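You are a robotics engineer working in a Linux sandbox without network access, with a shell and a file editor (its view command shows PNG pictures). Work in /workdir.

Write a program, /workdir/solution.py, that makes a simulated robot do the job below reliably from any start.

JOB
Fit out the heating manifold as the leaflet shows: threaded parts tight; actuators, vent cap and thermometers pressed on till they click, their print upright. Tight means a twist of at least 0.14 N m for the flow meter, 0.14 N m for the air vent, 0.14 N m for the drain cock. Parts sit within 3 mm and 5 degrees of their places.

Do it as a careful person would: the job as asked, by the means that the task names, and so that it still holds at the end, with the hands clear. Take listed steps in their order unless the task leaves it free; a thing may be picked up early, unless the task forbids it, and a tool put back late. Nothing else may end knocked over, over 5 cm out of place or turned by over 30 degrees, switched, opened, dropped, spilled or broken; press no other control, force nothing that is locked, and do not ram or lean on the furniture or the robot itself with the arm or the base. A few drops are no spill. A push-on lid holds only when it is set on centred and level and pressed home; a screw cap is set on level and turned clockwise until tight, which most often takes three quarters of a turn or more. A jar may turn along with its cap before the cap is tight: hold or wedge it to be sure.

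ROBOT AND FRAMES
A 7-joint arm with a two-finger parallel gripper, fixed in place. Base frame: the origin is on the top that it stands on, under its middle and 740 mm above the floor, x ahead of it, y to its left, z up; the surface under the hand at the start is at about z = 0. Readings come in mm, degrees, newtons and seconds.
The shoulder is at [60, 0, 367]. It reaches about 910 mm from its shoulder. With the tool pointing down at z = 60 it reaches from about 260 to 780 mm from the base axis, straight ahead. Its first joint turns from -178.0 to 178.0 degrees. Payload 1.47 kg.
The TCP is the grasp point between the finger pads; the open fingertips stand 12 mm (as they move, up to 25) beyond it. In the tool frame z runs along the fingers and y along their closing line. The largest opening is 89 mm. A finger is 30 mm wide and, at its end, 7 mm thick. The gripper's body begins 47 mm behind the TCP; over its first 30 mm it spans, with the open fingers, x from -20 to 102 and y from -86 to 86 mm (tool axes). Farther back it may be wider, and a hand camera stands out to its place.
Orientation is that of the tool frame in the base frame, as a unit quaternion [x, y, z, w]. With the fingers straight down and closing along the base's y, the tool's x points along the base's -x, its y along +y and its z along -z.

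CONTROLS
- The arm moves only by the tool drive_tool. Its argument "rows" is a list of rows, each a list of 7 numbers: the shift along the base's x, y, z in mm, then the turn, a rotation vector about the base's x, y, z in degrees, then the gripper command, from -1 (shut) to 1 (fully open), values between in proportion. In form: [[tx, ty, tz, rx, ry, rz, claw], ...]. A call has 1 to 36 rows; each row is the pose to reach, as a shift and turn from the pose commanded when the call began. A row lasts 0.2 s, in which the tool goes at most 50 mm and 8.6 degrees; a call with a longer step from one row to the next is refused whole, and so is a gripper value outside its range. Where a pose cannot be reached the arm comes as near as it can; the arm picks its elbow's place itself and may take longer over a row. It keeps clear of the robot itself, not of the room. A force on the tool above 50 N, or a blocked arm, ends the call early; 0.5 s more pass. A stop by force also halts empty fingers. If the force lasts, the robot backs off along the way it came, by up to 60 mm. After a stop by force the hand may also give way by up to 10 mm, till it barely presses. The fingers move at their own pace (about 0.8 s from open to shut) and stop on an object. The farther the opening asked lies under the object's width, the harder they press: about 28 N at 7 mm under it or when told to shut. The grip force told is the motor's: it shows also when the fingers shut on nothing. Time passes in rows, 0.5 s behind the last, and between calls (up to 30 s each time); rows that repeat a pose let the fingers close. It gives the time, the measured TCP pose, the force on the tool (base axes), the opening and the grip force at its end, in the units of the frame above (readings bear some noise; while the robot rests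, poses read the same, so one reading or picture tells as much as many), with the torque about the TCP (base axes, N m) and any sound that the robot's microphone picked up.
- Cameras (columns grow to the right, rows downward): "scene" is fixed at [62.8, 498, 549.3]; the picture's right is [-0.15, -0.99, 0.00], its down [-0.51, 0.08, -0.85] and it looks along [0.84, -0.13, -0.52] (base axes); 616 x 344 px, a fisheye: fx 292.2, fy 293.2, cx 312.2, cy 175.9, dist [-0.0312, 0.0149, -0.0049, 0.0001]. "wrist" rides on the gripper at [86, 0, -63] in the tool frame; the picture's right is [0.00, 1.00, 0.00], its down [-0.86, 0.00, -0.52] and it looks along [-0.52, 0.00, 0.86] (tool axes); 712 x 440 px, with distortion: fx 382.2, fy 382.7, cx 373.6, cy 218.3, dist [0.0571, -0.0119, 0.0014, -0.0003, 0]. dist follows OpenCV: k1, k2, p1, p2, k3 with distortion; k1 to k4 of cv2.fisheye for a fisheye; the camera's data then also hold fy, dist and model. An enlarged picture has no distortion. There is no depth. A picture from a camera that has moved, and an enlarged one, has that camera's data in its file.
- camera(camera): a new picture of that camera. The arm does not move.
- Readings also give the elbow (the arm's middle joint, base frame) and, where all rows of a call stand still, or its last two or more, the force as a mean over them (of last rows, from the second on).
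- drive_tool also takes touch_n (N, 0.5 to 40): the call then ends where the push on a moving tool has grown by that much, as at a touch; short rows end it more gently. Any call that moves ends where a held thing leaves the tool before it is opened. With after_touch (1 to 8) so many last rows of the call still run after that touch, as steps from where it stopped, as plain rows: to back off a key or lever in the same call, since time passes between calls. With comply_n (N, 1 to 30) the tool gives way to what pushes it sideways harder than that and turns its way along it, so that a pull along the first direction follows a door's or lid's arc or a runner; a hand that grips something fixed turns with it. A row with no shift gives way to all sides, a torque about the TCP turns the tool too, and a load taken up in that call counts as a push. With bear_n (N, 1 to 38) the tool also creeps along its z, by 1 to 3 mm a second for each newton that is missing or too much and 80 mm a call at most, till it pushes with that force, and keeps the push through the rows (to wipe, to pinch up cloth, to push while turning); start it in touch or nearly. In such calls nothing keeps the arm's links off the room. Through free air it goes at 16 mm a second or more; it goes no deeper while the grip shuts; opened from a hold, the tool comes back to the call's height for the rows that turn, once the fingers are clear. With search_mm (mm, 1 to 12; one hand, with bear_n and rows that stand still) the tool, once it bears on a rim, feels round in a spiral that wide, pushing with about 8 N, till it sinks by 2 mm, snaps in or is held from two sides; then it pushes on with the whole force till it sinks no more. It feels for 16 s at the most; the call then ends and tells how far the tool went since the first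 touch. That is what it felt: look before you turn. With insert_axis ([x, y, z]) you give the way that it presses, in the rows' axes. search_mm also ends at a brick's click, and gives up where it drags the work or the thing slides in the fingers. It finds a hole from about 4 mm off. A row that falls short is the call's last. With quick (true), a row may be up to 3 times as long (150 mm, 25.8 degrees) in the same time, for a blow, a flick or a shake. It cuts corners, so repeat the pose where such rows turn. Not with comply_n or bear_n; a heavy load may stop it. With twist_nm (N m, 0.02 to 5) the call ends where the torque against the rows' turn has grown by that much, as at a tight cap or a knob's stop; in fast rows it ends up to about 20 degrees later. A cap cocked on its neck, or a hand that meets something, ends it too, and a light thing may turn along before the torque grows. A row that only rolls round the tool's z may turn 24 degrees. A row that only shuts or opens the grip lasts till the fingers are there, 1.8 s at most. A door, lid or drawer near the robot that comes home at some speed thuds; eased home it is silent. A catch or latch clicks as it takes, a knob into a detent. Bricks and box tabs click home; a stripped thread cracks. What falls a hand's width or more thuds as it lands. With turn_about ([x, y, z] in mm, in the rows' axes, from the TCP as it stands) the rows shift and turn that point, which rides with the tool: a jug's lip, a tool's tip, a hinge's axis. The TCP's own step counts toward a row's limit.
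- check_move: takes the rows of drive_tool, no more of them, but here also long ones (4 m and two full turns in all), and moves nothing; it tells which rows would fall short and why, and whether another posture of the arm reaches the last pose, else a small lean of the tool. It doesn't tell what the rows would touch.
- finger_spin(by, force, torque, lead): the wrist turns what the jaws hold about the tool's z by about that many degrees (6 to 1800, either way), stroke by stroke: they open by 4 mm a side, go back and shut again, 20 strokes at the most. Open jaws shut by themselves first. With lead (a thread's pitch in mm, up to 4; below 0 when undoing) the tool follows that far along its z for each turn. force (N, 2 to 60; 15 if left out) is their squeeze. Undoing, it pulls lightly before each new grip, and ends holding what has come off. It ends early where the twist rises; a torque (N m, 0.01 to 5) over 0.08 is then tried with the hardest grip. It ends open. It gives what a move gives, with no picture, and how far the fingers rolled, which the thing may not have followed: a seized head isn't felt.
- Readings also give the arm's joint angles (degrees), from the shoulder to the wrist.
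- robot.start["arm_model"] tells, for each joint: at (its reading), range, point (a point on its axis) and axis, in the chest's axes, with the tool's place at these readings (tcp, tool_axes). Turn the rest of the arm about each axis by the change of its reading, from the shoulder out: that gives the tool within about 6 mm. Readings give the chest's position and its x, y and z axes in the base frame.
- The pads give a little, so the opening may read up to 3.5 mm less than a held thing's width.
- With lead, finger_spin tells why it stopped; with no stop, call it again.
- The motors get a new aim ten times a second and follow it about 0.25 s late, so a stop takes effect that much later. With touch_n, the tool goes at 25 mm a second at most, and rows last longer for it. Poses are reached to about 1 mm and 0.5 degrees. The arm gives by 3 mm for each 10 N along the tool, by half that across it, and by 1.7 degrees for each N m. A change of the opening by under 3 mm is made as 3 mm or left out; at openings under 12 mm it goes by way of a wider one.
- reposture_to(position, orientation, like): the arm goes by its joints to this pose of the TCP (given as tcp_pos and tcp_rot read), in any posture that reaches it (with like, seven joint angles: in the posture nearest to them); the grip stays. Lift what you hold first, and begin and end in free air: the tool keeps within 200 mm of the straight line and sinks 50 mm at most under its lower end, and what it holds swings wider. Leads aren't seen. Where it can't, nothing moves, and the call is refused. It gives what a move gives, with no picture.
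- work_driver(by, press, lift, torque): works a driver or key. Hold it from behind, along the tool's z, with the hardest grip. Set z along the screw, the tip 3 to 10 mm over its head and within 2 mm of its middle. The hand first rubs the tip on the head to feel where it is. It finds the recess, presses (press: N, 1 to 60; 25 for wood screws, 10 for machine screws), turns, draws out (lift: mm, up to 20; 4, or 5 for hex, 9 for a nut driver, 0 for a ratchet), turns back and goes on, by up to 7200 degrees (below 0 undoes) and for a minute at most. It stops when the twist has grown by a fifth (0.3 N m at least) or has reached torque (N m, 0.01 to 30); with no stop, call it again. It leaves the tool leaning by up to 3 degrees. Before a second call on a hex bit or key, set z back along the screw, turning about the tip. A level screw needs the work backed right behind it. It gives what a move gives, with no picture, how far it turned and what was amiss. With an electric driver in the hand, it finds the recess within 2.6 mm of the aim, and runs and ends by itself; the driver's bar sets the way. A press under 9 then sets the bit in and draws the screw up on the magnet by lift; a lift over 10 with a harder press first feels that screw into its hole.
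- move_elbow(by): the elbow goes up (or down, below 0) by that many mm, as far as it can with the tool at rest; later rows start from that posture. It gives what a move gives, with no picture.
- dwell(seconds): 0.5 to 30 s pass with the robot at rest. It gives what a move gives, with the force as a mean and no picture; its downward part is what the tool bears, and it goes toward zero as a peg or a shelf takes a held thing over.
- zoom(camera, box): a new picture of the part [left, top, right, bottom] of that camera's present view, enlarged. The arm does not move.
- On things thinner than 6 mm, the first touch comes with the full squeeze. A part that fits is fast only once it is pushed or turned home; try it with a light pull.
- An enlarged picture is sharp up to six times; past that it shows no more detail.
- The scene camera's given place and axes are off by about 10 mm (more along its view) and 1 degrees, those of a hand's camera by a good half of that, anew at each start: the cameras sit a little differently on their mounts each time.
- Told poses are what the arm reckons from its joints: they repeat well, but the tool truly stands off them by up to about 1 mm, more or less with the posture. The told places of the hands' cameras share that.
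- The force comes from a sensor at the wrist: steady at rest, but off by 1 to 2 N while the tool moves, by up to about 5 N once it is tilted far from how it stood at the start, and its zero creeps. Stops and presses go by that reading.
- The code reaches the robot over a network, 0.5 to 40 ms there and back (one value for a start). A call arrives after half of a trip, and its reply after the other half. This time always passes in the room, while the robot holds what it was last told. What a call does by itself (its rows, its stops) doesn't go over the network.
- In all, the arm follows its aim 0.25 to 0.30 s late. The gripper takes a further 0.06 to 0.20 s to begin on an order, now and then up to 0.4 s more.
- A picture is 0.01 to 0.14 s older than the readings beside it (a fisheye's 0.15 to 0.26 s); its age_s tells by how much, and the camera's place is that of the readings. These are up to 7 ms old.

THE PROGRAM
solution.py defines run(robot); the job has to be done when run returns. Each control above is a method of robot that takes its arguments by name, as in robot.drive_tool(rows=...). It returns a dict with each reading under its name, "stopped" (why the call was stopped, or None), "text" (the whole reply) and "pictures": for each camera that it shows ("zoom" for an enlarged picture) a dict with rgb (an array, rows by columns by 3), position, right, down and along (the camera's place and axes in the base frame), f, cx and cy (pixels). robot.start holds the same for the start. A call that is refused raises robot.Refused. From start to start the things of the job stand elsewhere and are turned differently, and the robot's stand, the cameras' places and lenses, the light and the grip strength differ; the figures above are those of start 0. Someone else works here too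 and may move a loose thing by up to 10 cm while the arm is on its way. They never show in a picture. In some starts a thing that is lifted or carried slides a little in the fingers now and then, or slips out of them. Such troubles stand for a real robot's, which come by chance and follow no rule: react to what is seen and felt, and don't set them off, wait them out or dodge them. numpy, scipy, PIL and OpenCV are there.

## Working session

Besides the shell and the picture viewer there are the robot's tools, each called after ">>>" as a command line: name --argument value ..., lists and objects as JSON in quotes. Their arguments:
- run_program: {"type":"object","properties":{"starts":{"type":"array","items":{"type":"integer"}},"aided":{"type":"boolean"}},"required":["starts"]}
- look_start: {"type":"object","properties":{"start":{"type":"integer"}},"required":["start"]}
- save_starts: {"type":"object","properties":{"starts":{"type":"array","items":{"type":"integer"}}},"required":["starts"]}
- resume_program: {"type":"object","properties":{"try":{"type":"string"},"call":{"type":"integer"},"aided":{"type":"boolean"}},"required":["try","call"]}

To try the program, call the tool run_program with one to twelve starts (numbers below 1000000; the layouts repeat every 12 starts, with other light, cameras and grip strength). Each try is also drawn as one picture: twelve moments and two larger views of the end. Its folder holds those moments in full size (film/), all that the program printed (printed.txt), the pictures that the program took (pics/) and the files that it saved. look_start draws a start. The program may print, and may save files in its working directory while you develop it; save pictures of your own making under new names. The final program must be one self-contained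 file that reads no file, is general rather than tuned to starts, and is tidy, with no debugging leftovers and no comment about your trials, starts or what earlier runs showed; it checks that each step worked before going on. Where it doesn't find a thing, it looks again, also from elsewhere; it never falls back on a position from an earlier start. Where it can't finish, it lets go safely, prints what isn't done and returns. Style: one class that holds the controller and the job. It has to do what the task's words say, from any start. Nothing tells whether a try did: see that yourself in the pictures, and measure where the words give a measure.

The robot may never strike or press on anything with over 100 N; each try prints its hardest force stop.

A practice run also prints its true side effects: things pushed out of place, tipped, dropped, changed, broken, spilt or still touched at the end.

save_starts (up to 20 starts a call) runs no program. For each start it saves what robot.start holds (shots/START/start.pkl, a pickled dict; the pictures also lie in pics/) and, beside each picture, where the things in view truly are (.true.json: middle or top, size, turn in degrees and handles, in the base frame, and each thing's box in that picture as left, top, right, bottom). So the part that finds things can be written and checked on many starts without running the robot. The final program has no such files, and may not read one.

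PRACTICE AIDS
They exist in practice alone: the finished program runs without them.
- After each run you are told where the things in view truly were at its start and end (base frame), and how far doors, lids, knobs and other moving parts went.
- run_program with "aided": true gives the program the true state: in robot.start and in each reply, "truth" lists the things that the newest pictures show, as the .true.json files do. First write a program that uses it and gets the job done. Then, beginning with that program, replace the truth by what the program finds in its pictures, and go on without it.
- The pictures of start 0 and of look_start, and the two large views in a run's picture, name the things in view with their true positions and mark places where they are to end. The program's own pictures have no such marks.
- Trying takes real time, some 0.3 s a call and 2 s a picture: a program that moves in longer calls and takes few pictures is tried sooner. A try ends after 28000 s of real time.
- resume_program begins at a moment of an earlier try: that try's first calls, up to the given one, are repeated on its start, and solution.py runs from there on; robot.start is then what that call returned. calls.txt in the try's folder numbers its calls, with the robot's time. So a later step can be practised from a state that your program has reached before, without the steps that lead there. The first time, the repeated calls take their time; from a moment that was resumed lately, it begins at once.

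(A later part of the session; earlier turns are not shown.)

```bash
cd /workdir && cat dev/d_job.py
```

```text
    def locate(self, part, view):
        """The present sighting of a loose part in a close view, or None."""
        known = list(self.loose)
        self.note_parts(view)
        for other in self.loose:
            if other.kind == part.kind and overlap(other, part) and not any(other is old for old in known):
                return other
        self.forget(part)
        spot, outline = climb(lambda spots: part_edge_score(view, part.kind, *resting(part.kind, part.tilt, spots)),
                              np.r_[middle(part)[:2], bearing(part.axis)], (3, 3, 6 * bool(part.tilt % 180)), 5, 400)
        (foot,), (axis,) = resting(part.kind, part.tilt, spot[None])
        seen = Record(kind=part.kind, foot=foot, axis=axis, tilt=part.tilt, trust=part.trust, outline=outline)
        if outline < 0.42 or any(overlap(seen, other) for other in self.loose):
            return None
        self.loose.append(seen)
        return seen

    def forget(self, part):
        self.loose = [other for other in self.loose if other is not part]
        self.fitted = [other for other in self.fitted if other is not part]

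    # ------------------------------------------------------------ planning

    def pick_options(self, part, candidates):
        """The grasps with room for the hand on its way in and for the part on its way out, the best first."""
        solids, options = self.obstacles(but=part), []
        for grasp in candidates:
            width = grasp.hold.width
            gaps = {extra: sweep_gap(solids, hand_spheres(width + extra), grasp.rot, grasp.pos, grasp.back) for extra in (12, 6)}
            extra = 12 if gaps[12] > 3 else 6
            if gaps[extra] < 0.8:
                continue
            loaded = np.vstack([hand_spheres(width), held_spheres(grasp.hold)])
            for aside in [0 * Z] + [heading(way) * far for far in (8, 16) for way in range(0, 360, 45)]:
                out_gap, up = max(((sweep_gap(solids, loaded, grasp.rot, grasp.pos + aside + 2 * Z, way, 6), way)
                                   for way in (Z * HOVER, grasp.back)), key=lambda item: item[0])
                if out_gap > (2 if aside.any() else 0):
                    grasp.opening, grasp.out, grasp.ways = width + extra, [aside + 2 * Z, up], [grasp.back, aside + up]
                    grasp.cost += 5 * max(0, 8 - gaps[12]) + 3 * (6 - out_gap) + np.linalg.norm(aside)
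                    options.append(grasp)
                    break
        return sorted(options, key=lambda grasp: grasp.cost)

    def place_options(self, hold, target, but):
        """Ways to bring a held part down to one of a target's poses and let go of it, the best first."""
        solids, closed, opened = self.obstacles(but), hand_spheres(hold.width), hand_spheres(hold.width + 10)
        options = []
        for frame, foot in target.poses:
            rot, pos = frame @ hold.rot, foot + frame @ hold.pos
            if rot[2, 2] < -0.1 and lowest(closed, rot, pos) > 0.5 and off_table(hold.width + 10, rot, pos):
                ways, others = [Z * target.rise, -rot[:, 2] * 50], beside(solids, foot)
                gap = min(sweep_gap(others, closed, rot, pos, ways[0]), sweep_gap(others, opened, rot, pos, ways[1]))
                if gap > 2.5:
                    options.append(Record(frame=frame, foot=foot, rot=rot, pos=pos, ways=ways, cost=5 * max(0, 10 - gap)))
        return sorted(options, key=lambda option: option.cost)

    def best_reachable(self, options, opening, but=None, most=10):
        """The option that is cheapest with the arm's posture counted in, or None."""
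        solids, found = self.obstacles(but), []
        for option in options:
            reached = len(found) < most and self.reach(option.pos, option.rot, option.ways, solids, hand_spheres(opening))
            if reached:
                option.total, option.postures = option.cost + reached[0], reached[1]
                found.append(option)
        return min(found, key=lambda option: option.total, default=None)

    def plan_place(self, hold, target, but=None):
        return self.best_reachable(self.place_options(hold, target, but), hold.width + 10, but, 12)

    def plan_pick(self, part, options, target=None):
        """The best of a part's grasps, or None; with a target, the best one that also lets it be put there."""
        families, plans = {}, []
        for grasp in options:
            families.setdefault(id(grasp) if grasp.hold.lean is None else (grasp.hold.lean, grasp.hold.flip), []).append(grasp)
        for key, alike in families.items():
            grasp = self.best_reachable(alike, alike[0].opening, part)
            place = grasp and (self.plan_place(grasp.hold, target, part) if target else Record(total=0))
            if place:
                grasp.total += place.total + 60 * self.misses_at(part)
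                plans.append(grasp)
                if key == (0, 0) and grasp.cost < 15:
                    break
        return min(plans, key=lambda grasp: grasp.total, default=None)

    def port_target(self, step):
        fit = FITS[step.kind]
        foot = self.port(step.port) + Z * fit.home
        return Record(poses=[(frame, foot) for frame, _ in part_frames(Z)], rise=fit.clear + 14 - fit.home)

    def table_targets(self, kind, near, but=None, tilts=None):
        """Ways to rest a part on free spots of the table from which it is easy to take, the most useful first."""
        cells = carried(self.manifold, np.mgrid[-280:300:30, -500:501:30, 25:26].reshape(3, -1).T)[0]
        room = clearance(self.obstacles(but), cells[:, None], np.zeros(1), 130)
        reach = np.linalg.norm((cells - SHOULDER)[:, :2], axis=1)
        cost = 0.15 * np.linalg.norm(cells - near, axis=1) + 0.5 * np.abs(reach - 450) - 2 * room
        spots = []
        for cell in cells[np.argsort(cost)][room[np.argsort(cost)] > 50]:
            if len(spots) < 3 and all(np.linalg.norm(cell - spot) > 100 for spot in spots):
                spots.append(cell)
        for tilt in tilts or (KINDS[kind].rests[:1] if FITS[kind].finish == 'screw' else (0, 90)):
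            for spot in spots:
                ways = bearing(SHOULDER - spot) + np.array([0, 40, -40, 80, -80] if tilt else [0])
                rests = zip(*resting(kind, tilt, np.array([[*spot[:2], way] for way in ways])))
                yield Record(poses=[(frame, foot) for foot, axis in rests for frame, _ in part_frames(axis)], rise=45, tilt=tilt)

    # ------------------------------------------------------------ taking and placing

    def holding(self):
        return self.held is not None and abs(self.state['opening'] - self.held.width) < min(4, 0.6 * self.held.width)

    def take(self, part, plan):
        """Picks up a loose part, after a last look at it from just before the grasp."""
        self.set_fingers(plan.opening)
        eye = plan.pos + plan.back + plan.rot @ self.mount[:3]
        view = None if self.in_sight(middle(part), eye) else self.look_at(middle(part), 190, (0, 12, 25))
        self.go(plan.postures[1])
        seen = self.locate(part, view or self.snap())
        self.misses.append((part.kind, middle(part)))
        if seen is None:
            raise Trouble(f'the {part.kind} is not where it was')
        if plan.hold.lean is None:
            candidates = pinches(seen, self.obstacles(but=seen), plan.setting)
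        else:
            candidates = (grasp for grasp in grasps(seen, [plan.hold.lean]) if grasp.hold.flip == plan.hold.flip)
        options = self.pick_options(seen, (grasp for grasp in candidates if np.linalg.norm(grasp.pos - plan.pos) < 18
                                           and np.linalg.norm(turn_between(grasp.rot, plan.rot)) < 25))
        if not options:
            raise Trouble(f'the {part.kind} needs another grasp')
        grasp = min(options, key=lambda grasp: grasp.cost + np.linalg.norm(turn_between(grasp.rot, plan.rot)))
        self.opening = grasp.opening
        self.drive(grasp.pos + 0.8 * grasp.back, grasp.rot)
        self.drive(grasp.pos, grasp.rot, step=5, touch_n=5)
        short = (self.pos - grasp.pos) @ grasp.rot * [1, 0, 1]
        if np.linalg.norm(short) < 4:
            self.set_fingers(0)
            self.held = grasp.hold
            self.held.pos = self.held.pos + self.held.rot @ short
            if plan.hold.lean is None and self.state['opening'] > 2:
                self.held.width = round(self.state['opening'])
        if not self.holding():
            self.let_go(grasp.opening, grasp.back)
            raise Trouble(f'the fingers did not get round the {part.kind}')
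        self.misses.pop()
        self.forget(seen)
        for leg in grasp.out:
            self.nudge(leg, step=15)
        self.expect_hold()

    def expect_hold(self):
        if not self.holding():
            raise Trouble(f'the {self.held.kind} slipped out of the fingers')

    def let_go(self, opening, way):
        self.held = None
        self.set_fingers(opening)
        self.nudge(way, step=15)

    def check_hold(self):
        """Looks at the held part and takes into account how it has slid."""
        frame = self.rot @ self.held.rot.T
        foot = self.pos - frame @ self.held.pos
        view = self.snap(foot + frame[:, 2] * length(self.held.kind) / 2, length(self.held.kind) + 45)
        self.expect_hold()
        frame = view.tool_rot @ self.held.rot.T
        return refit_held(view, self.held.kind, view.tool_pos - frame @ self.held.pos, frame[:, 2])

    def bring_over(self, target):
        """Carries the held part to above a target; gives the way of placing it, or None."""
        place = self.plan_place(self.held, target)
        if place is not None:
            self.go(place.postures[1])
            self.check_hold()
            place.rot, place.pos = place.frame @ self.held.rot, place.foot + place.frame @ self.held.pos
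            self.drive(place.pos + place.ways[0], place.rot)
        return place

    def put_down(self, targets):
        """Sets the held part down on the table."""
        for target in targets:
            place = self.bring_over(target)
            if place is not None:
                self.drive(place.pos - 6 * Z, place.rot, step=3, touch_n=2.5)
                self.loose.append(Record(kind=self.held.kind, foot=place.foot, axis=place.frame[:, 2], tilt=target.tilt, trust=0))
                return self.let_go(self.held.width + 10, place.ways[1])
        raise Trouble(f'there is no room to put the {self.held.kind} down')

    def move_aside(self, part):
        """Moves a loose part to where it is easier to take; tells whether there was a way."""
        for tilts in (None, [part.tilt]):
            options = self.pick_options(part, pinches(part, self.obstacles(but=part)) if tilts else grasps(part, ALL_LEANS))
            for target in self.table_targets(part.kind, part.foot, part, tilts) if options else ():
                plan = self.plan_pick(part, options, target)
                if plan is not None:
                    self.take(part, plan)
                    self.put_down([target, *self.table_targets(part.kind, part.foot, None, tilts)])
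                    return True
        return False

    def drag(self, part):
        """Sets the fingertips on a part that cannot be gripped and draws it into the open; tells whether there was a way."""
        part = self.locate(part, self.look_at(middle(part), 190, (0, 12, 25)) or self.snap())
        if part is None:
            return True
        solids, hand, options = self.obstacles(but=part), hand_spheres(0), []
        points = part.foot + skin(part.kind) @ part_frames(part.axis)[0][0].T
        top = points[points[:, 2] > points[:, 2].max() - 0.5].mean(0)
        ways = [heading(way) * far for far in (16, 32, 60, 90) for way in self.manifold[2] + np.arange(0, 360, 30)]
        ways = [way for way in ways if sweep_gap(solids, np.c_[points[::9], 0 * points[::9, 0]], np.eye(3), 0.1 * way + Z, 0.9 * way) > 0]
        for yaw in self.manifold[2] + np.arange(0, 360, 30):
            for shift in np.mgrid[-10:11:5, -4:5:4, 0:1].reshape(3, -1).T:
                rot = tool_down(yaw)
                pos = top + rot @ shift + Z * fingertip(0)
                gap = sweep_gap(solids, hand, rot, pos, Z * HOVER, 4)
                for way in ways if gap > 1 else ():
                    room = clearance(solids, (top * [1, 1, 0] + way + 38 * Z)[None, None], np.zeros(1), 45)[0]
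                    cost = 0.05 * np.linalg.norm(way) + 0.2 * np.linalg.norm(shift) - room - 3 * gap
                    options.append(Record(pos=pos, rot=rot, ways=[Z * HOVER, way], cost=4 * cost))
        options = [option for option in sorted(options, key=lambda option: option.cost)[:300]
                   if sweep_gap(solids, hand, option.rot, option.pos, option.ways[1]) > 1]
        plan = self.best_reachable(options[:60], 0, part)
        if plan is not None:
            self.set_fingers(0)
            self.go(plan.postures[1])
            self.drive(plan.pos + Z * 40, plan.rot)
            self.drive(plan.pos - Z * 3, plan.rot, step=4, touch_n=3)
            self.nudge(-1.2 * Z)
            self.nudge(plan.ways[1], step=3, touch_n=15)
            self.nudge(Z * HOVER, step=15)
            self.forget(part)
            self.search(lambda: len(self.known(part.kind)) >= self.to_fit(part.kind), top * [1, 1, 0])
        return plan is not None

    def fetch(self, step):
        """Picks up a part for a step in a grasp that it can be fitted with."""
        for _ in range(6):
            if not self.known(step.kind) and not self.search(lambda: self.known(step.kind), self.pos * [1, 1, 0]):
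                raise Hopeless(f'no {step.kind} was found')
            parts, target = self.known(step.kind), self.port_target(step)
            plans = [(part, self.plan_pick(part, self.pick_options(part, grasps(part, LEANS)), target)) for part in parts]
            plans = [(part, plan) for part, plan in plans if plan is not None]
            if plans:
                return self.take(*min(plans, key=lambda item: item[1].total))
            near = [other for other in self.loose if 0 < min(np.linalg.norm(other.foot - part.foot) for part in parts) < 110]
            if not any(self.move_aside(part) for part in parts + near) and not any(self.drag(part) for part in parts):
                break
        raise Hopeless(f'the hand cannot get at the {step.kind}')

    def ease(self, part):
        """The cost of the best grasp of a loose part."""
        plan = self.plan_pick(part, self.pick_options(part, grasps(part, ALL_LEANS)))
        return np.inf if plan is None else plan.cost

    def boxed_in(self, part):
        """Whether the hand could hardly get at a loose part any more once those before it are fitted."""
        last = max((k for k, step in enumerate(self.steps) if step.kind == part.kind), default=0)
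        if np.linalg.norm(part.foot[:2] - self.manifold[:2]) > 300:
            return False
        now = self.ease(part)
        self.keep_out = [solid for step in self.steps[:last] for solid in part_solids(
            Record(kind=step.kind, foot=self.port(step.port) + Z * FITS[step.kind].home, axis=Z))]
        later = self.ease(part)
        self.keep_out = []
        return later >= max(45, now + 15)

    def make_room(self):
        """Moves aside the parts that the work would box in."""
        tried = []
        for _ in STEPS:
            part = next((part for part in self.loose if all(np.linalg.norm(part.foot - foot) > 10 for foot in tried)
                         and self.boxed_in(part)), None)
            if part is None:
                break
            if not self.move_aside(part) and not self.drag(part):
                tried.append(part.foot)

    # ------------------------------------------------------------ fitting

    def captive(self):
        """Whether the held part is stopped on both sides when it is moved along the fingers' closing line."""
        start, side, stops = self.pos, unit(self.rot[:, 1] * [1, 1, 0]), []
        for way in (side, -side):
            if self.drive(start + 4.5 * way, step=1, touch_n=4)['stopped']:
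                stops.append(self.pos)
        self.drive(np.mean(stops, 0) if len(stops) == 2 else start)
        return len(stops) == 2 and self.holding()

    def set_in(self, step):
        """Starts the held part in its port and lets go of it."""
        fit, port = FITS[step.kind], self.port(step.port)
        place = self.bring_over(self.port_target(step))
        if place is None:
            raise Trouble(f'the {step.kind} cannot be fitted in this grasp')
        rim = place.pos[2] + fit.rim - fit.home
        self.drive(place.pos - 3 * Z, place.rot, step=3, touch_n=3)
        for search in (False, True):
            if search and self.holding():
                self.nudge(settle=3, bear_n=8, search_mm=5, insert_axis=[0, 0, -1])
                self.drive(self.pos + 1.5 * Z)
            if self.holding():
                self.push(7 if fit.finish == 'screw' else 14, rim - 6)
            step.sure = self.holding() and (self.pos[2] < rim - 5.5 or self.captive())
            if step.sure:
                break
        else:
            self.nudge(place.ways[0], step=3, touch_n=6)
            if self.holding() and not self.state['stopped']:
                raise Trouble(f'the {step.kind} did not go in')
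        depth = 3.5 if fit.finish == 'screw' else np.clip(rim - self.pos[2], 0, fit.rim - fit.home)
        self.stands_in(step, port + Z * (fit.rim - depth))
        self.let_go(self.held.width + 10, place.ways[1])

    def stands_in(self, step, foot):
        step.part = Record(kind=step.kind, foot=foot, axis=Z)
        self.fitted.append(step.part)

    def stand_over(self, foot, holds, opening, sweeps=(0,)):
        """Takes the hand to above a fitted part; gives its pose at the part and the clockwise turn it has room for."""
        solids, hand = beside(self.obstacles(), foot), hand_spheres(opening)
        for hold in holds:
            poses = {yaw: (foot + turn(Z * yaw) @ hold.pos, turn(Z * yaw) @ hold.rot) for yaw in range(0, 360, 15)}
            gaps = {yaw: sweep_gap(solids, hand, rot, pos, Z * 45) for yaw, (pos, rot) in poses.items()}
            for sweep in sweeps:
                found = []
                for yaw, (pos, rot) in poses.items():
                    passed = [(yaw - by) % 360 for by in range(0, sweep + 1, 15)]
                    gap = min(gaps[way] for way in passed)
                    for cost, q in self.best_postures(pos, rot, solids, hand)[:3] if gap > 2.5 else ():
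                        way = [follow(q, *poses[other]) if hold.lean else q + 15 * k * np.eye(7)[6] for k, other in enumerate(passed)]
                        way.append(follow(q, pos + Z * 45, rot))
                        if (all(stop is not None for stop in way) and (hold.lean or not sweep or way[-2][6] < 145)
                                and arm_clearance(solids, np.array(way), hand[hand[:, 3] > 10]).min() > 8):
                            found.append(Record(cost=cost + 5 * max(0, 10 - gap), above=way[-1], pos=pos, rot=rot, sweep=sweep, hold=hold))
                if found:
                    stance = min(found, key=lambda stance: stance.cost)
                    self.set_fingers(opening)
                    self.go(stance.above)
                    return stance
        raise Trouble('there is no room for the hand')

    def grip_fitted(self, step, pos, rot):
        """Closes the fingers from above round the part that stands in a port."""
        self.drive(pos, rot, step=5, touch_n=5)
        if abs(self.pos[2] - pos[2]) > 4:
            raise Trouble(f'the {step.kind} does not stand straight')
        self.set_fingers(0)
        if abs(self.state['opening'] - GRIPS[step.kind].width) > 4:
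            raise Trouble(f'the fingers did not get round the {step.kind} in its port')

    def touch_top(self, step):
        """Sets the fingertips on a fitted part; gives the height that the tool has when the part is home."""
        fit, foot = FITS[step.kind], step.part.foot
        stance = self.stand_over(foot, [touch_of(fit.top, fit.straddle, *stance) for stance in STANCES], fit.straddle)
        home = stance.pos[2] - foot[2] + self.port(step.port)[2] + fit.home
        self.drive(stance.pos * [1, 1, 0] + Z * (home - 6), stance.rot, step=4, touch_n=3)
        short = self.pos[2] - home
        if short < -4:
            self.forget(step.part)
            step.part = None
            raise Trouble(f'the {step.kind} is not in its port')
        foot[2] = self.port(step.port)[2] + fit.home + max(short, 0)
        if short > fit.rim - fit.home + 2:
            raise Trouble(f'the {step.kind} stands too high')
        return home

    def shortfall(self, step):
        """By how much a fitted part stands above its place, as the fingertips feel it."""
        short = -self.touch_top(step) + self.pos[2]
        self.nudge(Z * 40)
        return short

    def press_home(self, step):
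        """Presses a part down with the fingertips until it clicks or, where it has no click, sits."""
        home = self.touch_top(step)
        clicks = FITS[step.kind].finish != 'press'
        for force in (30, 42):
            short = self.push(force, home - 4) - home
            seated = short < 1.5 and (self.clicks > step.clicks or not clicks)
            if seated:
                break
        self.nudge(Z * 50)
        step.part.foot[2] = self.port(step.port)[2] + FITS[step.kind].home + max(short, 0)
        if not seated:
            raise Trouble(f'the {step.kind} did not go home')

    def twist_felt(self, pivot):
        """The twist that the part between the fingers bears when it is turned on gently, up to a little more than tight."""
        def twist():
            return self.state['torque'][2] + np.cross(self.pos - pivot, self.force)[2] / 1000

        rest = twist()
        self.set_fingers(0)
        for _ in range(14):
            self.orbit(pivot, -1)
            felt = twist() - rest
            if felt > 1.4 * TIGHT:
                break
        self.orbit(pivot, 0.5)
        return felt

    def screw_home(self, step):
        """Turns a threaded part until it is tight, and checks its twist and its height."""
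        foot, home = step.part.foot, self.port(step.port)[2] + FITS[step.kind].home
        opening = GRIPS[step.kind].width + 12
        stance = self.stand_over(foot, [hold_of(step.kind, *stance) for stance in STANCES], opening + 3, (120, 90, 60, 45, 30))
        self.grip_fitted(step, stance.pos, stance.rot)
        for _ in range(1620 // stance.sweep):
            sink = min(THREAD_LEAD * stance.sweep / 360, foot[2] - home)
            if stance.hold.lean:
                self.set_fingers(0)
                reply = self.orbit(foot, -stance.sweep, sink, arc=3, twist_nm=1.2 * TIGHT)
                self.set_fingers(opening)
            else:
                reply = self.call('finger_spin', by=stance.sweep, lead=THREAD_LEAD, torque=1.4 * TIGHT, force=15)
                self.opening = self.state['opening']
            foot[2] -= sink
            stance.pos[2] -= sink
            self.drive(stance.pos, stance.rot, foot)
            if reply['stopped']:
                break
        twist = self.twist_felt(foot)
        self.let_go(opening, Z * 50)
        if twist < 1.15 * TIGHT:
            raise Trouble(f'the {step.kind} is not tight')
        if self.shortfall(step) > 2:
            raise Trouble(f'the {step.kind} is jammed in its thread')

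    def print_error(self, step):
        """By how much a fitted dial has to be turned anticlockwise for its print to stand upright."""
        centre = step.part.foot + Z * length(step.kind)
        for slant in (None, 45, 25, 55):
            if slant is None or self.look_at(centre, 160, (slant,)) is not None:
                up, clarity = read_dial(self.snap(centre, 55), centre)
                if clarity > 0.35:
                    return (self.manifold[2] - up + 180) % 360 - 180
        raise Trouble(f'the print of the {step.kind} cannot be read')

    def set_print(self, step):
        """Turns a fitted dial, stroke by stroke, until its print stands upright."""
        foot, opening = step.part.foot, GRIPS[step.kind].width + 10
        for _ in range(4):
            error = self.print_error(step)
            if abs(error) < 2:
                return
            stance = self.stand_over(foot, [hold_of(step.kind, *stance) for stance in STANCES], opening,
                                     [by for by in (120, 90, 60, 45, 30, 15) if by < abs(error) + 30])
            strokes = int(np.ceil(abs(error) / stance.sweep))
            start = turn(-Z * max(error, 0) / strokes)
            pos, rot = foot + start @ (stance.pos - foot), start @ stance.rot
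            for _ in range(strokes):
                self.drive(pos * [1, 1, 0] + Z * self.pos[2], rot, foot)
                self.grip_fitted(step, pos, rot)
                self.orbit(foot, error / strokes)
                self.set_fingers(opening)
            self.nudge(Z * 45, step=15)
        raise Trouble(f'the print of the {step.kind} does not stand upright')

    def fit(self, step):
        """Does what is left to do of a step."""
        if step.part is None:
            if not self.holding():
                self.fetch(step)
            step.clicks = self.clicks
            self.set_in(step)
        if not step.sure:
            self.shortfall(step)
        step.sure = False
        finish = FITS[step.kind].finish
        if finish == 'screw':
            return self.screw_home(step)
        if finish == 'dial':
            self.set_print(step)
        self.press_home(step)
        if finish == 'dial':
            self.set_print(step)

    # ------------------------------------------------------------ the whole job

    def recover(self):
        """Gets the hand free and empty after something went wrong, and looks for what has gone astray."""
        self.call('dwell', seconds=1)
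        near = self.pos * [1, 1, 0]
        if not self.holding():
            self.held = None
            if self.opening == 0 and self.state['opening'] > 4:
                self.set_fingers(self.state['opening'] + 10)
        if self.gaps(self.joints[None], np.vstack([self.obstacles(), TABLE_TOP]), self.hand())[0] < 15:
            self.nudge(45 * (Z if self.held else -self.rot[:, 2]), step=5, touch_n=20)
        if self.held is not None:
            self.put_down(self.table_targets(self.held.kind, near))
        if set(self.missing()) - self.given_up:
            self.search(lambda: not set(self.missing()) - self.given_up, near)
            self.given_up |= set(self.missing())

    def persist(self, action, attempts):
        """Tries an action, recovering after each failure; gives what went wrong last, or None."""
        problem = None
        for _ in range(attempts):
            try:
                if problem is not None:
                    self.recover()
                action()
                return None
            except (Trouble, self.robot.Refused) as trouble:
                problem = str(trouble)
                print('trouble:', trouble)
                if isinstance(trouble, Hopeless):
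                    break
        try:
            self.recover()
        except (Trouble, self.robot.Refused) as trouble:
            print('trouble:', trouble)
        return problem

    def withdraw(self):
        """Takes the empty hand up, clear of the work."""
        if self.held is not None:
            self.nudge(-Z * min(self.pos[2], 170), step=5, touch_n=3)
            self.let_go(self.state['opening'] + 12, -self.rot[:, 2] * 50)
        self.nudge(Z * 80, touch_n=10)

    def assemble(self):
        for k, step in enumerate(self.steps):
            if any(other.problem and other.port == step.port for other in self.steps[:k]):
                step.problem = 'the part under it is not fitted'
            elif step.problem:
                step.problem = self.persist(lambda: self.fit(step), 8)
        self.withdraw()

    def report(self):
        for step in self.steps:
            if step.problem:
                print(f'not done: {step.kind} at port {step.port}: {step.problem}')
        print(f'{sum(not step.problem for step in self.steps)} of {len(self.steps)} parts fitted and checked')

    def work(self):
        try:
            self.survey()
            self.persist(self.make_room, 5)
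            self.assemble()
        except (Trouble, self.robot.Refused) as trouble:
            print('giving up, since', trouble)
        self.report()
```

```bash
cd /workdir && cat dev/a_geo.py dev/b_grip.py
```

```text
"""Fits out the heating manifold with one arm and its wrist camera.

Lengths are in mm and angles in degrees.  A part's pose is the middle of its foot and the direction
of its axis.  The manifold's frame has x from the blue bar to the red one and y along the bars,
towards the ball valves.
"""
from functools import lru_cache
from types import SimpleNamespace as Record

import cv2
import numpy as np
from scipy.optimize import least_squares
from scipy.spatial.transform import Rotation

X, Y, Z = np.eye(3)


# ---------------------------------------------------------------- rotations

def unit(v):
    v = np.asarray(v, float)
    return v / np.maximum(np.linalg.norm(v, axis=-1, keepdims=True), 1e-12)


def turn(vector):
    """Rotation matrix of a rotation vector in degrees."""
    return Rotation.from_rotvec(vector, degrees=True).as_matrix()


def turn_between(a, b):
    """Rotation vector in degrees that takes orientation a to orientation b."""
    return Rotation.from_matrix(b @ a.T).as_rotvec(degrees=True)


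def angle(a, b):
    return np.degrees(np.arccos(np.clip(unit(a) @ unit(b), -1, 1)))


def heading(degrees):
    return np.array([np.cos(np.radians(degrees)), np.sin(np.radians(degrees)), 0])


def bearing(v):
    return np.degrees(np.arctan2(v[1], v[0]))


def frame_along(z):
    """Some right-handed frame whose third axis is z."""
    x = unit(np.cross(Y if abs(z[1]) < 0.9 else X, z))
    return np.c_[x, np.cross(z, x), z]


def tool_down(yaw, pitch=0):
    """Fingers down with the camera on the side of bearing yaw; a positive pitch lifts the camera."""
    return turn(Z * yaw) @ np.diag([1.0, -1, -1]) @ turn(Y * pitch)


def about_y(a):
    c, s, o, z = np.cos(a), np.sin(a), np.ones_like(a), np.zeros_like(a)
    return np.stack([c, z, s, z, o, z, -s, z, c], -1).reshape(*np.shape(a), 3, 3)


def about_z(a):
    c, s, o, z = np.cos(a), np.sin(a), np.ones_like(a), np.zeros_like(a)
    return np.stack([c, -s, z, s, c, z, z, z, o], -1).reshape(*np.shape(a), 3, 3)


# ---------------------------------------------------------------- the arm

SHOULDER = np.array([60.0, 0, 367])
UPPER_ARM = np.array([52.5, 0, 293])
FOREARM = np.array([-77.5, 0, 342.5])
WRIST_TO_TCP = np.array([-76, 0, 246.8])
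FLANGE = np.diag([-1.0, -1, 1])
JOINT_LOW = np.array([-170, -108, -170, 32, -171, -85, -170])
JOINT_HIGH = np.array([170, 108, 170, 176, 171, 118, 170])
FULL_OPENING = 88.9

UPPER_SPHERES = np.array([[0, 0, 90, 62], [0, 0, 150, 56], [15, 0, 210, 56], [52, 35, 293, 54], [52, -35, 293, 54]])
FOREARM_SPHERES = np.array([[-55, 0, 45, 60], [-77, 0, 110, 48], [-77, 0, 170, 46], [-77, 0, 225, 48], [-77, 0, 280, 54]])
WRIST_SPHERES = np.array([[0, 28, 0, 44], [0, -28, 0, 44], [-38, 0, 0, 44], [-76, 0, 5, 43], [-76, 0, 45, 42], [-76, 0, 80, 41]])


def link_frames(q):
    """Orientation and origin of upper arm, forearm, wrist and tool; q may be a stack of postures."""
    q = np.radians(q).T
    upper = about_z(q[0]) @ about_y(q[1]) @ about_z(q[2])
    fore = upper @ about_y(q[3])
    wrist = fore @ about_z(q[4]) @ about_y(q[5])
    elbow_at = SHOULDER + upper @ UPPER_ARM
    wrist_at = elbow_at + fore @ FOREARM
    return [(upper, SHOULDER + 0 * elbow_at), (fore, elbow_at), (wrist, wrist_at),
            (wrist @ about_z(q[6]) @ FLANGE, wrist_at + wrist @ WRIST_TO_TCP)]


def postures(pos, rot, step=2.5):
    """All postures that reach a tool pose, in closed form, for a sweep of the last joint."""
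    q7 = np.radians(np.arange(JOINT_LOW[6], JOINT_HIGH[6], step))
    wrist = rot @ FLANGE @ about_z(-q7)
    reach = pos - wrist @ WRIST_TO_TCP - SHOULDER
    a, b = np.linalg.norm(UPPER_ARM), np.linalg.norm(FOREARM)
    found = []
    with np.errstate(invalid='ignore'):
        bend = np.arccos(((reach ** 2).sum(1) - a * a - b * b) / (2 * a * b))
        q4 = bend + np.arctan2(UPPER_ARM[0], UPPER_ARM[2]) - np.arctan2(FOREARM[0], FOREARM[2])
        in_fore = about_y(-q4) @ UPPER_ARM + FOREARM
        in_wrist = np.einsum('nij,ni->nj', wrist, reach)
        spread = np.arccos(in_fore[:, 2] / np.hypot(in_wrist[:, 0], in_wrist[:, 2]))
        for side in (1, -1):
            q6 = (np.arctan2(-in_wrist[:, 0], in_wrist[:, 2]) + side * spread + np.pi) % (2 * np.pi) - np.pi
            rolled = wrist @ about_y(-q6)
            local = np.einsum('nij,ni->nj', rolled, reach) / in_fore[:, :1]
            q5 = np.arctan2(-local[:, 1], local[:, 0])
            upper = rolled @ about_z(-q5) @ about_y(-q4)
            for s in (1, -1):
                found.append(np.c_[np.arctan2(s * upper[:, 1, 2], s * upper[:, 0, 2]), s * np.arccos(upper[:, 2, 2]),
                                   np.arctan2(s * upper[:, 2, 1], -s * upper[:, 2, 0]), q4, q5, q6, q7])
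        q = np.degrees(np.vstack(found))
        return q[((q > JOINT_LOW) & (q < JOINT_HIGH)).all(1)]


def follow(q, pos, rot):
    """The posture that the arm drifts into when it drives from q to a nearby tool pose, or None."""
    q = np.array(q, float)
    for _ in range(40):
        (upper, _), (fore, elbow), (wrist, wrist_at), (tool, tcp) = link_frames(q)
        error = np.r_[(pos - tcp) / 300, np.radians(turn_between(tool, rot))]
        if np.abs(error).max() < 1e-3:
            return q if ((q > JOINT_LOW - 3) & (q < JOINT_HIGH + 3)).all() else None
        axes = np.array([Z, heading(q[0] + 90), upper[:, 2], upper[:, 1], fore[:, 2], wrist[:, 1], tool[:, 2]])
        points = np.array([SHOULDER, SHOULDER, SHOULDER, elbow, wrist_at, wrist_at, tcp])
        jacobian = np.r_[np.cross(axes, tcp - points).T / 300, axes.T]
        change = np.degrees(jacobian.T @ np.linalg.solve(jacobian @ jacobian.T + 1e-4 * np.eye(6), error))
        q += change * min(1, 8 / np.abs(change).max())
    return None


def awkwardness(q):
    """How far postures are from an elbow-up one with room in every joint."""
    elbow = link_frames(q)[1][1]
    limits = np.maximum(0, 22 - np.minimum(q - JOINT_LOW, JOINT_HIGH - q)).sum(-1)
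    return (0.25 * (660 - elbow[..., 2]) + 0.35 * np.abs(q[..., 2]) + 0.2 * np.abs(q[..., 4])
            + 0.1 * np.abs(q[..., 6]) + 1.5 * limits + 1.5 * np.maximum(0, 20 - np.abs(q[..., 5])))


def fingertip(opening):
    """How far the fingertips stand beyond the TCP."""
    return np.sqrt(55 ** 2 - (opening / 2 - 9) ** 2) - 29.9


@lru_cache(maxsize=None)
def hand_spheres(opening):
    """Fingers, linkage, body and camera as spheres (x, y, z, radius) in the tool frame."""
    finger = [(x, 3.5, 3.5, 3.5) for x in (-11.5, -5.75, 0, 5.75, 11.5)]
    finger += [(x, out, 0.4, 0.5) for x in (-14.6, 14.6) for out in (0.4, 6.6)]
    finger += [(x, out, back, 0.5) for x in (-14.6, 14.6) for out in (0.4, 13.6) for back in (7.4, 18, 29, 40)]
    finger += [(x, 13.6, 7.4, 0.5) for x in (-7, 0, 7)]
    finger += [(x, 7, back, 7) for back in (14, 21, 28, 35, 42) for x in (-8, 0, 8)]
    finger += [(x, out, back, 14) for out, back in ((8, 54), (22, 66), (38, 77), (34, 93)) for x in (-3, 3)]
    spheres = [(x, side * (opening / 2 + out), fingertip(opening) - back, r)
               for x, out, back, r in finger for side in (1, -1)]
    spheres += [(0, y, -66, 20) for y in (-32, -16, 0, 16, 32)] + [(0, y, -92, 30) for y in (-24, 0, 24)]
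    spheres += [(0, 14, -125, 40), (0, -14, -125, 40), (-42, 0, -92, 26), (-42, 0, -115, 26)]
    spheres += [(90, 0, -78, 28), (68, 0, -102, 14), (48, 0, -118, 14)]
    return np.array(spheres)


# ---------------------------------------------------------------- solids and clearance

def box(middle, half, rot=np.eye(3)):
    return np.r_[middle, np.ravel(rot), half, 0]


def cylinder(foot, axis, low, high, radius):
    return np.r_[foot + axis * (low + high) / 2, frame_along(axis).ravel(), radius, radius, (high - low) / 2, 1]


ROBOT_STAND = [box([4, 42, 86], [142, 177, 19]), cylinder(np.zeros(3), Z, 0, 70, 115),
               cylinder(SHOULDER * [1, 1, 0], Z, 100, 125, 66), cylinder(SHOULDER * [1, 1, 0], Z, 100, 310, 50),
               cylinder(np.array([-100.0, 172, 0]), Z, 100, 760, 42), box([-88, 178, 820], [65, 65, 65])]


def clearance(solids, points, radii, cap=40):
    """Least gap, up to cap, between the solids and each set of spheres in points[set, sphere]."""
    solids = np.asarray(solids)
    flat = points.reshape(-1, 3)
    reach = np.broadcast_to(radii, points.shape[:-1]).ravel()
    gaps = np.full(len(flat), float(cap))
    low, high = flat.min(0) - radii.max() - cap, flat.max(0) + radii.max() + cap
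    extent = np.einsum('nij,nj->ni', np.abs(solids[:, 3:12].reshape(-1, 3, 3)), solids[:, 12:15])
    for solid in solids[((solids[:, :3] + extent > low) & (solids[:, :3] - extent < high)).all(1)]:
        local = np.abs((flat - solid[:3]) @ solid[3:12].reshape(3, 3))
        if solid[15]:
            local[:, 0], local[:, 1] = np.hypot(local[:, 0], local[:, 1]), -1e3
        a, b, c = (local - solid[12:15]).T
        outside = np.sqrt(np.maximum(a, 0) ** 2 + np.maximum(b, 0) ** 2 + np.maximum(c, 0) ** 2)
        np.minimum(gaps, outside + np.minimum(np.maximum(np.maximum(a, b), c), 0) - reach, out=gaps)
    return gaps.reshape(points.shape[:-1]).min(-1)


def carry_spheres(spheres, rot, pos):
    """Middles of spheres that ride with a stack of frames."""
    return spheres[:, :3] @ np.swapaxes(rot, -1, -2) + pos[..., None, :]


def arm_clearance(solids, q, hand):
    """Least gap of the links to the solids, and of wrist and hand to the arm itself, for each posture."""
    frames = link_frames(q)
    upper, fore, wrist, tool = (carry_spheres(s, *f) for s, f in
                                zip((UPPER_SPHERES, FOREARM_SPHERES, WRIST_SPHERES, hand), frames))
    radii = np.r_[UPPER_SPHERES[1:, 3], FOREARM_SPHERES[:, 3], WRIST_SPHERES[:, 3]]
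    gap = clearance(solids, np.concatenate([upper[:, 1:], fore, wrist], 1), radii)
    joint = SHOULDER + about_z(np.radians(q[:, 0]))[:, None, :, 1] * np.array([[-25.0], [25]])
    near = np.concatenate([joint, upper[:, :3], fore[:, :3]], 1)
    near_radii = np.r_[50, 50, UPPER_SPHERES[:3, 3] - 8, FOREARM_SPHERES[:3, 3] - 4]
    far, far_radii = np.concatenate([wrist, tool], 1), np.r_[WRIST_SPHERES[:, 3], hand[:, 3]]
    apart = np.linalg.norm(near[:, :, None] - far[:, None], axis=-1) - near_radii[:, None] - far_radii
    return np.minimum(gap, apart.min((1, 2)))


# ---------------------------------------------------------------- grasps

# width: what the fingers close on, between the heights of band; pad: height of the middle of the grip;
# floor: the fingers stay above it.
GRIPS = {
    'flow meter': Record(width=21, band=(17, 28), pad=24, floor=18.5),
    'drain cock': Record(width=28.5, band=(43, 54), pad=48, floor=20),
    'air vent': Record(width=34.5, band=(21, 55), pad=46, floor=20),
    'actuator': Record(width=40, band=(9, 48), pad=38, floor=12),
    'valve insert': Record(width=22, band=(15, 24), pad=23, floor=16),
    'lock ring': Record(width=30.3, band=(0, 14), pad=11, floor=3),
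    'vent cap': Record(width=15, band=(0, 12), pad=11.5, floor=3),
    'red thermometer': Record(width=39, band=(17, 28), pad=25, floor=17),
    'blue thermometer': Record(width=39, band=(17, 28), pad=25, floor=17),
}
SIDE_GRIPS = {'flow meter': Record(width=15, band=(29, 60), pad=41, floor=31)}
LEANS = (0, 15, 30, 45, 55, 65, 75)
ALL_LEANS = LEANS + (90, 105, 120, 135)
STANCES = ((0, 0), (15, 0), (15, 1), (30, 0), (30, 1))
TABLE_TOP = box([0, 0, -100], [2000, 2000, 100])
HOVER = 70


def hold_of(kind, lean, flip):
    """Tool orientation and position in the part's frame, for a hand that leans off the axis towards x."""
    grip, tilt = SIDE_GRIPS.get(kind, GRIPS[kind]) if lean > 20 else GRIPS[kind], turn(Y * lean)
    sine, cosine = tilt[0, 2], tilt[2, 2]
    tip = Z * (grip.pad if lean < 90 else np.mean(grip.band)) - 8 * tilt[:, 2]
    if lean < 90:
        tip[2] = max(tip[2], grip.floor + 15 * sine)
    return Record(kind=kind, width=grip.width, band=grip.band, lean=lean, flip=flip,
                  rot=tilt @ tool_down(180 * flip), pos=tip + tilt[:, 2] * fingertip(grip.width))


def touch_of(height, opening, lean, flip):
    """Tool orientation and position in the part's frame for fingertips that rest on it at a height."""
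    tilt = turn(Y * lean)
    return Record(lean=lean, rot=tilt @ tool_down(180 * flip), pos=Z * height + tilt @ [-15 * bool(lean), 0, fingertip(opening)])


def contact(hold):
    """The length along which the pads touch a held part."""
    heights = np.arange(*hold.band, 0.5)
    x, _, z = ((heights[:, None] * Z - hold.pos) @ hold.rot).T
    back = fingertip(hold.width) - z
    return 0.5 * ((back > 0.5) & (back < 25) & (np.abs(x) < 14.5)).sum()


def part_frames(axis):
    """Frames of a part with that axis, each with its roll off the one whose x points up."""
    up = Z - axis * axis[2]
    if np.linalg.norm(up) < 0.3:
        return [(frame_along(axis) @ turn(Z * roll), 0) for roll in range(0, 360, 15)]
    return [(np.c_[unit(up), np.cross(axis, unit(up)), axis] @ turn(Z * roll), roll) for roll in (0, 15, -15, 30, -30)]


def lowest(spheres, rot, pos):
    return (carry_spheres(spheres, rot, pos)[:, 2] - spheres[:, 3]).min()


def off_table(opening, rot, pos):
    """Whether the hand's links and body stay clear of the table."""
    spheres = hand_spheres(opening)
    return lowest(spheres[spheres[:, 3] > 10], rot, pos) > 2


def grasps(part, leans):
    """Ways to close the fingers round a part that keep the hand off the table."""
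    lying = abs(part.axis[2]) < 0.95
    for lean in leans:
        for flip in (0, 1) if lean or lying else (0,):
            for frame, roll in part_frames(part.axis):
                hold = hold_of(part.kind, lean, flip)
                rot, fingers = frame @ hold.rot, np.vstack([hand_spheres(hold.width), hand_spheres(hold.width + 14)])
                rise = max(0, 1.5 - lowest(fingers[fingers[:, 3] < 10], rot, part.foot + frame @ hold.pos))
                hold.pos += X * rise / frame[2, 0] if lying else Z * rise / frame[2, 2]
                pos = part.foot + frame @ hold.pos
                if rot[2, 2] < -0.25 and contact(hold) > 4 and off_table(hold.width + 14, rot, pos):
                    cost = 0.15 * lean + 0.6 * abs(roll) + 1.5 * rise + 5 * max(0, 9 - contact(hold))
                    yield Record(hold=hold, rot=rot, pos=pos, back=-rot[:, 2] * HOVER, cost=cost)


@lru_cache(maxsize=None)
def skin(kind):
    """Points all over a part, in its frame."""
    outline = np.array(KINDS[kind].outline, float)[:, :2]
    rings = np.vstack([np.linspace(a, b, 2 + int(np.linalg.norm(b - a) / 2.5)) for a, b in zip(outline, outline[1:])])
    return np.vstack([circle(radius, height, np.linspace(0, 360, 4 + int(3 * radius)))[0] for height, radius in rings])


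def pinch(part, setting):
    """A plain pinch from above, whichever way the part lies, for a setting (yaw, pitch, shift, depth), or None."""
    frame, rot = part_frames(part.axis)[0][0], tool_down(*setting[:2])
    tip = middle(part) + rot @ [setting[2], 0, setting[3]]
    tip += rot[:, 2] * max(0, 1.5 + 15 * abs(rot[2, 0]) - tip[2]) / rot[2, 2]
    points = (part.foot + skin(part.kind) @ frame.T - tip) @ rot
    points = points[(np.abs(points[:, 0]) < 16) & (points[:, 2] < 0.7)]
    if len(points) < 2 or abs(setting[1]) > 50:
        return None
    low, high = points[:, 1].min(), points[:, 1].max()
    sides = [points[np.abs(points[:, 1] - y) < 0.3][:, ::2] for y in (low, high)]
    bite = min(-side[:, 1].min() for side in sides)
    skew = np.linalg.norm(sides[0][:, None] - sides[1], axis=2).min() / (high - low + 1e-6)
    if bite < 2 or skew > 0.25 or high - low > 76 or max(abs(side[:, 0].mean()) for side in sides) > 12:
        return None
    width = round(high - low)
    pos = tip + rot @ [0, (low + high) / 2, -fingertip(width)]
    hold = Record(kind=part.kind, width=width, lean=None, flip=None, rot=frame.T @ rot, pos=(pos - part.foot) @ frame)
    cost = 30 * skew + 2 * max(0, 6 - bite) + 0.6 * abs(setting[2]) + 0.05 * abs(setting[1]) + 10 * (width < 6)
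    return Record(hold=hold, rot=rot, pos=pos, back=-rot[:, 2] * HOVER, cost=cost, setting=setting)


def pinches(part, solids, near=None):
    """The pinches that leave the hand most room: anywhere, or close to a given setting."""
    def merit(setting):
        grasp = pinch(part, setting)
        if grasp is None or not off_table(grasp.hold.width + 6, grasp.rot, grasp.pos):
            return -1000
        return 8 * sweep_gap(solids, hand_spheres(grasp.hold.width + 6), grasp.rot, grasp.pos, grasp.back / 2, 5) - grasp.cost

    starts = [near]
    if near is None:
        starts = [max((np.array([yaw + by, 0, shift, depth]) for by in (-15, 0, 15) for shift in (-8, 0, 8)
                       for depth in (-11, -3, 6, 14)), key=merit) for yaw in range(0, 360, 45)]
    for start in sorted(starts, key=merit)[-4:]:
        setting, best = climb(lambda rows: np.array([merit(row) for row in rows]), start, (8, 10, 4, 3), 4, 30)
        if best > -1000:
            yield pinch(part, setting)


def held_spheres(hold):
    """Spheres in the tool frame that take in a held part."""
    spheres = []
    for band in part_solids(Record(kind=hold.kind, foot=np.zeros(3), axis=Z)):
        radius, half = band[12], band[14]
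        size = max(min(radius, half), 3)
        rim = circle(radius - size, 0, np.arange(0, 360, 45))[0] if radius > size + 1 else np.zeros((1, 3))
        for height in np.linspace(size - half, half - size, int(half / size + 0.5)) if half > size else [0]:
            spheres += [(*((band[:3] + Z * height + point - hold.pos) @ hold.rot), size) for point in rim]
    return np.array(spheres)


def sweep_gap(solids, spheres, rot, pos, way, cap=12):
    """Least gap of spheres that ride with the tool while it shifts from pos by way."""
    stops = pos + np.linspace(0, 1, 2 + int(np.linalg.norm(way) / 14))[:, None] * way
    return clearance(solids, carry_spheres(spheres, rot, stops), spheres[:, 3], cap).min()


def beside(solids, foot):
    """The solids without those that a part with its foot there stands on or in."""
    return solids[np.linalg.norm(solids[:, :2] - foot[:2], axis=1) > 4]
```

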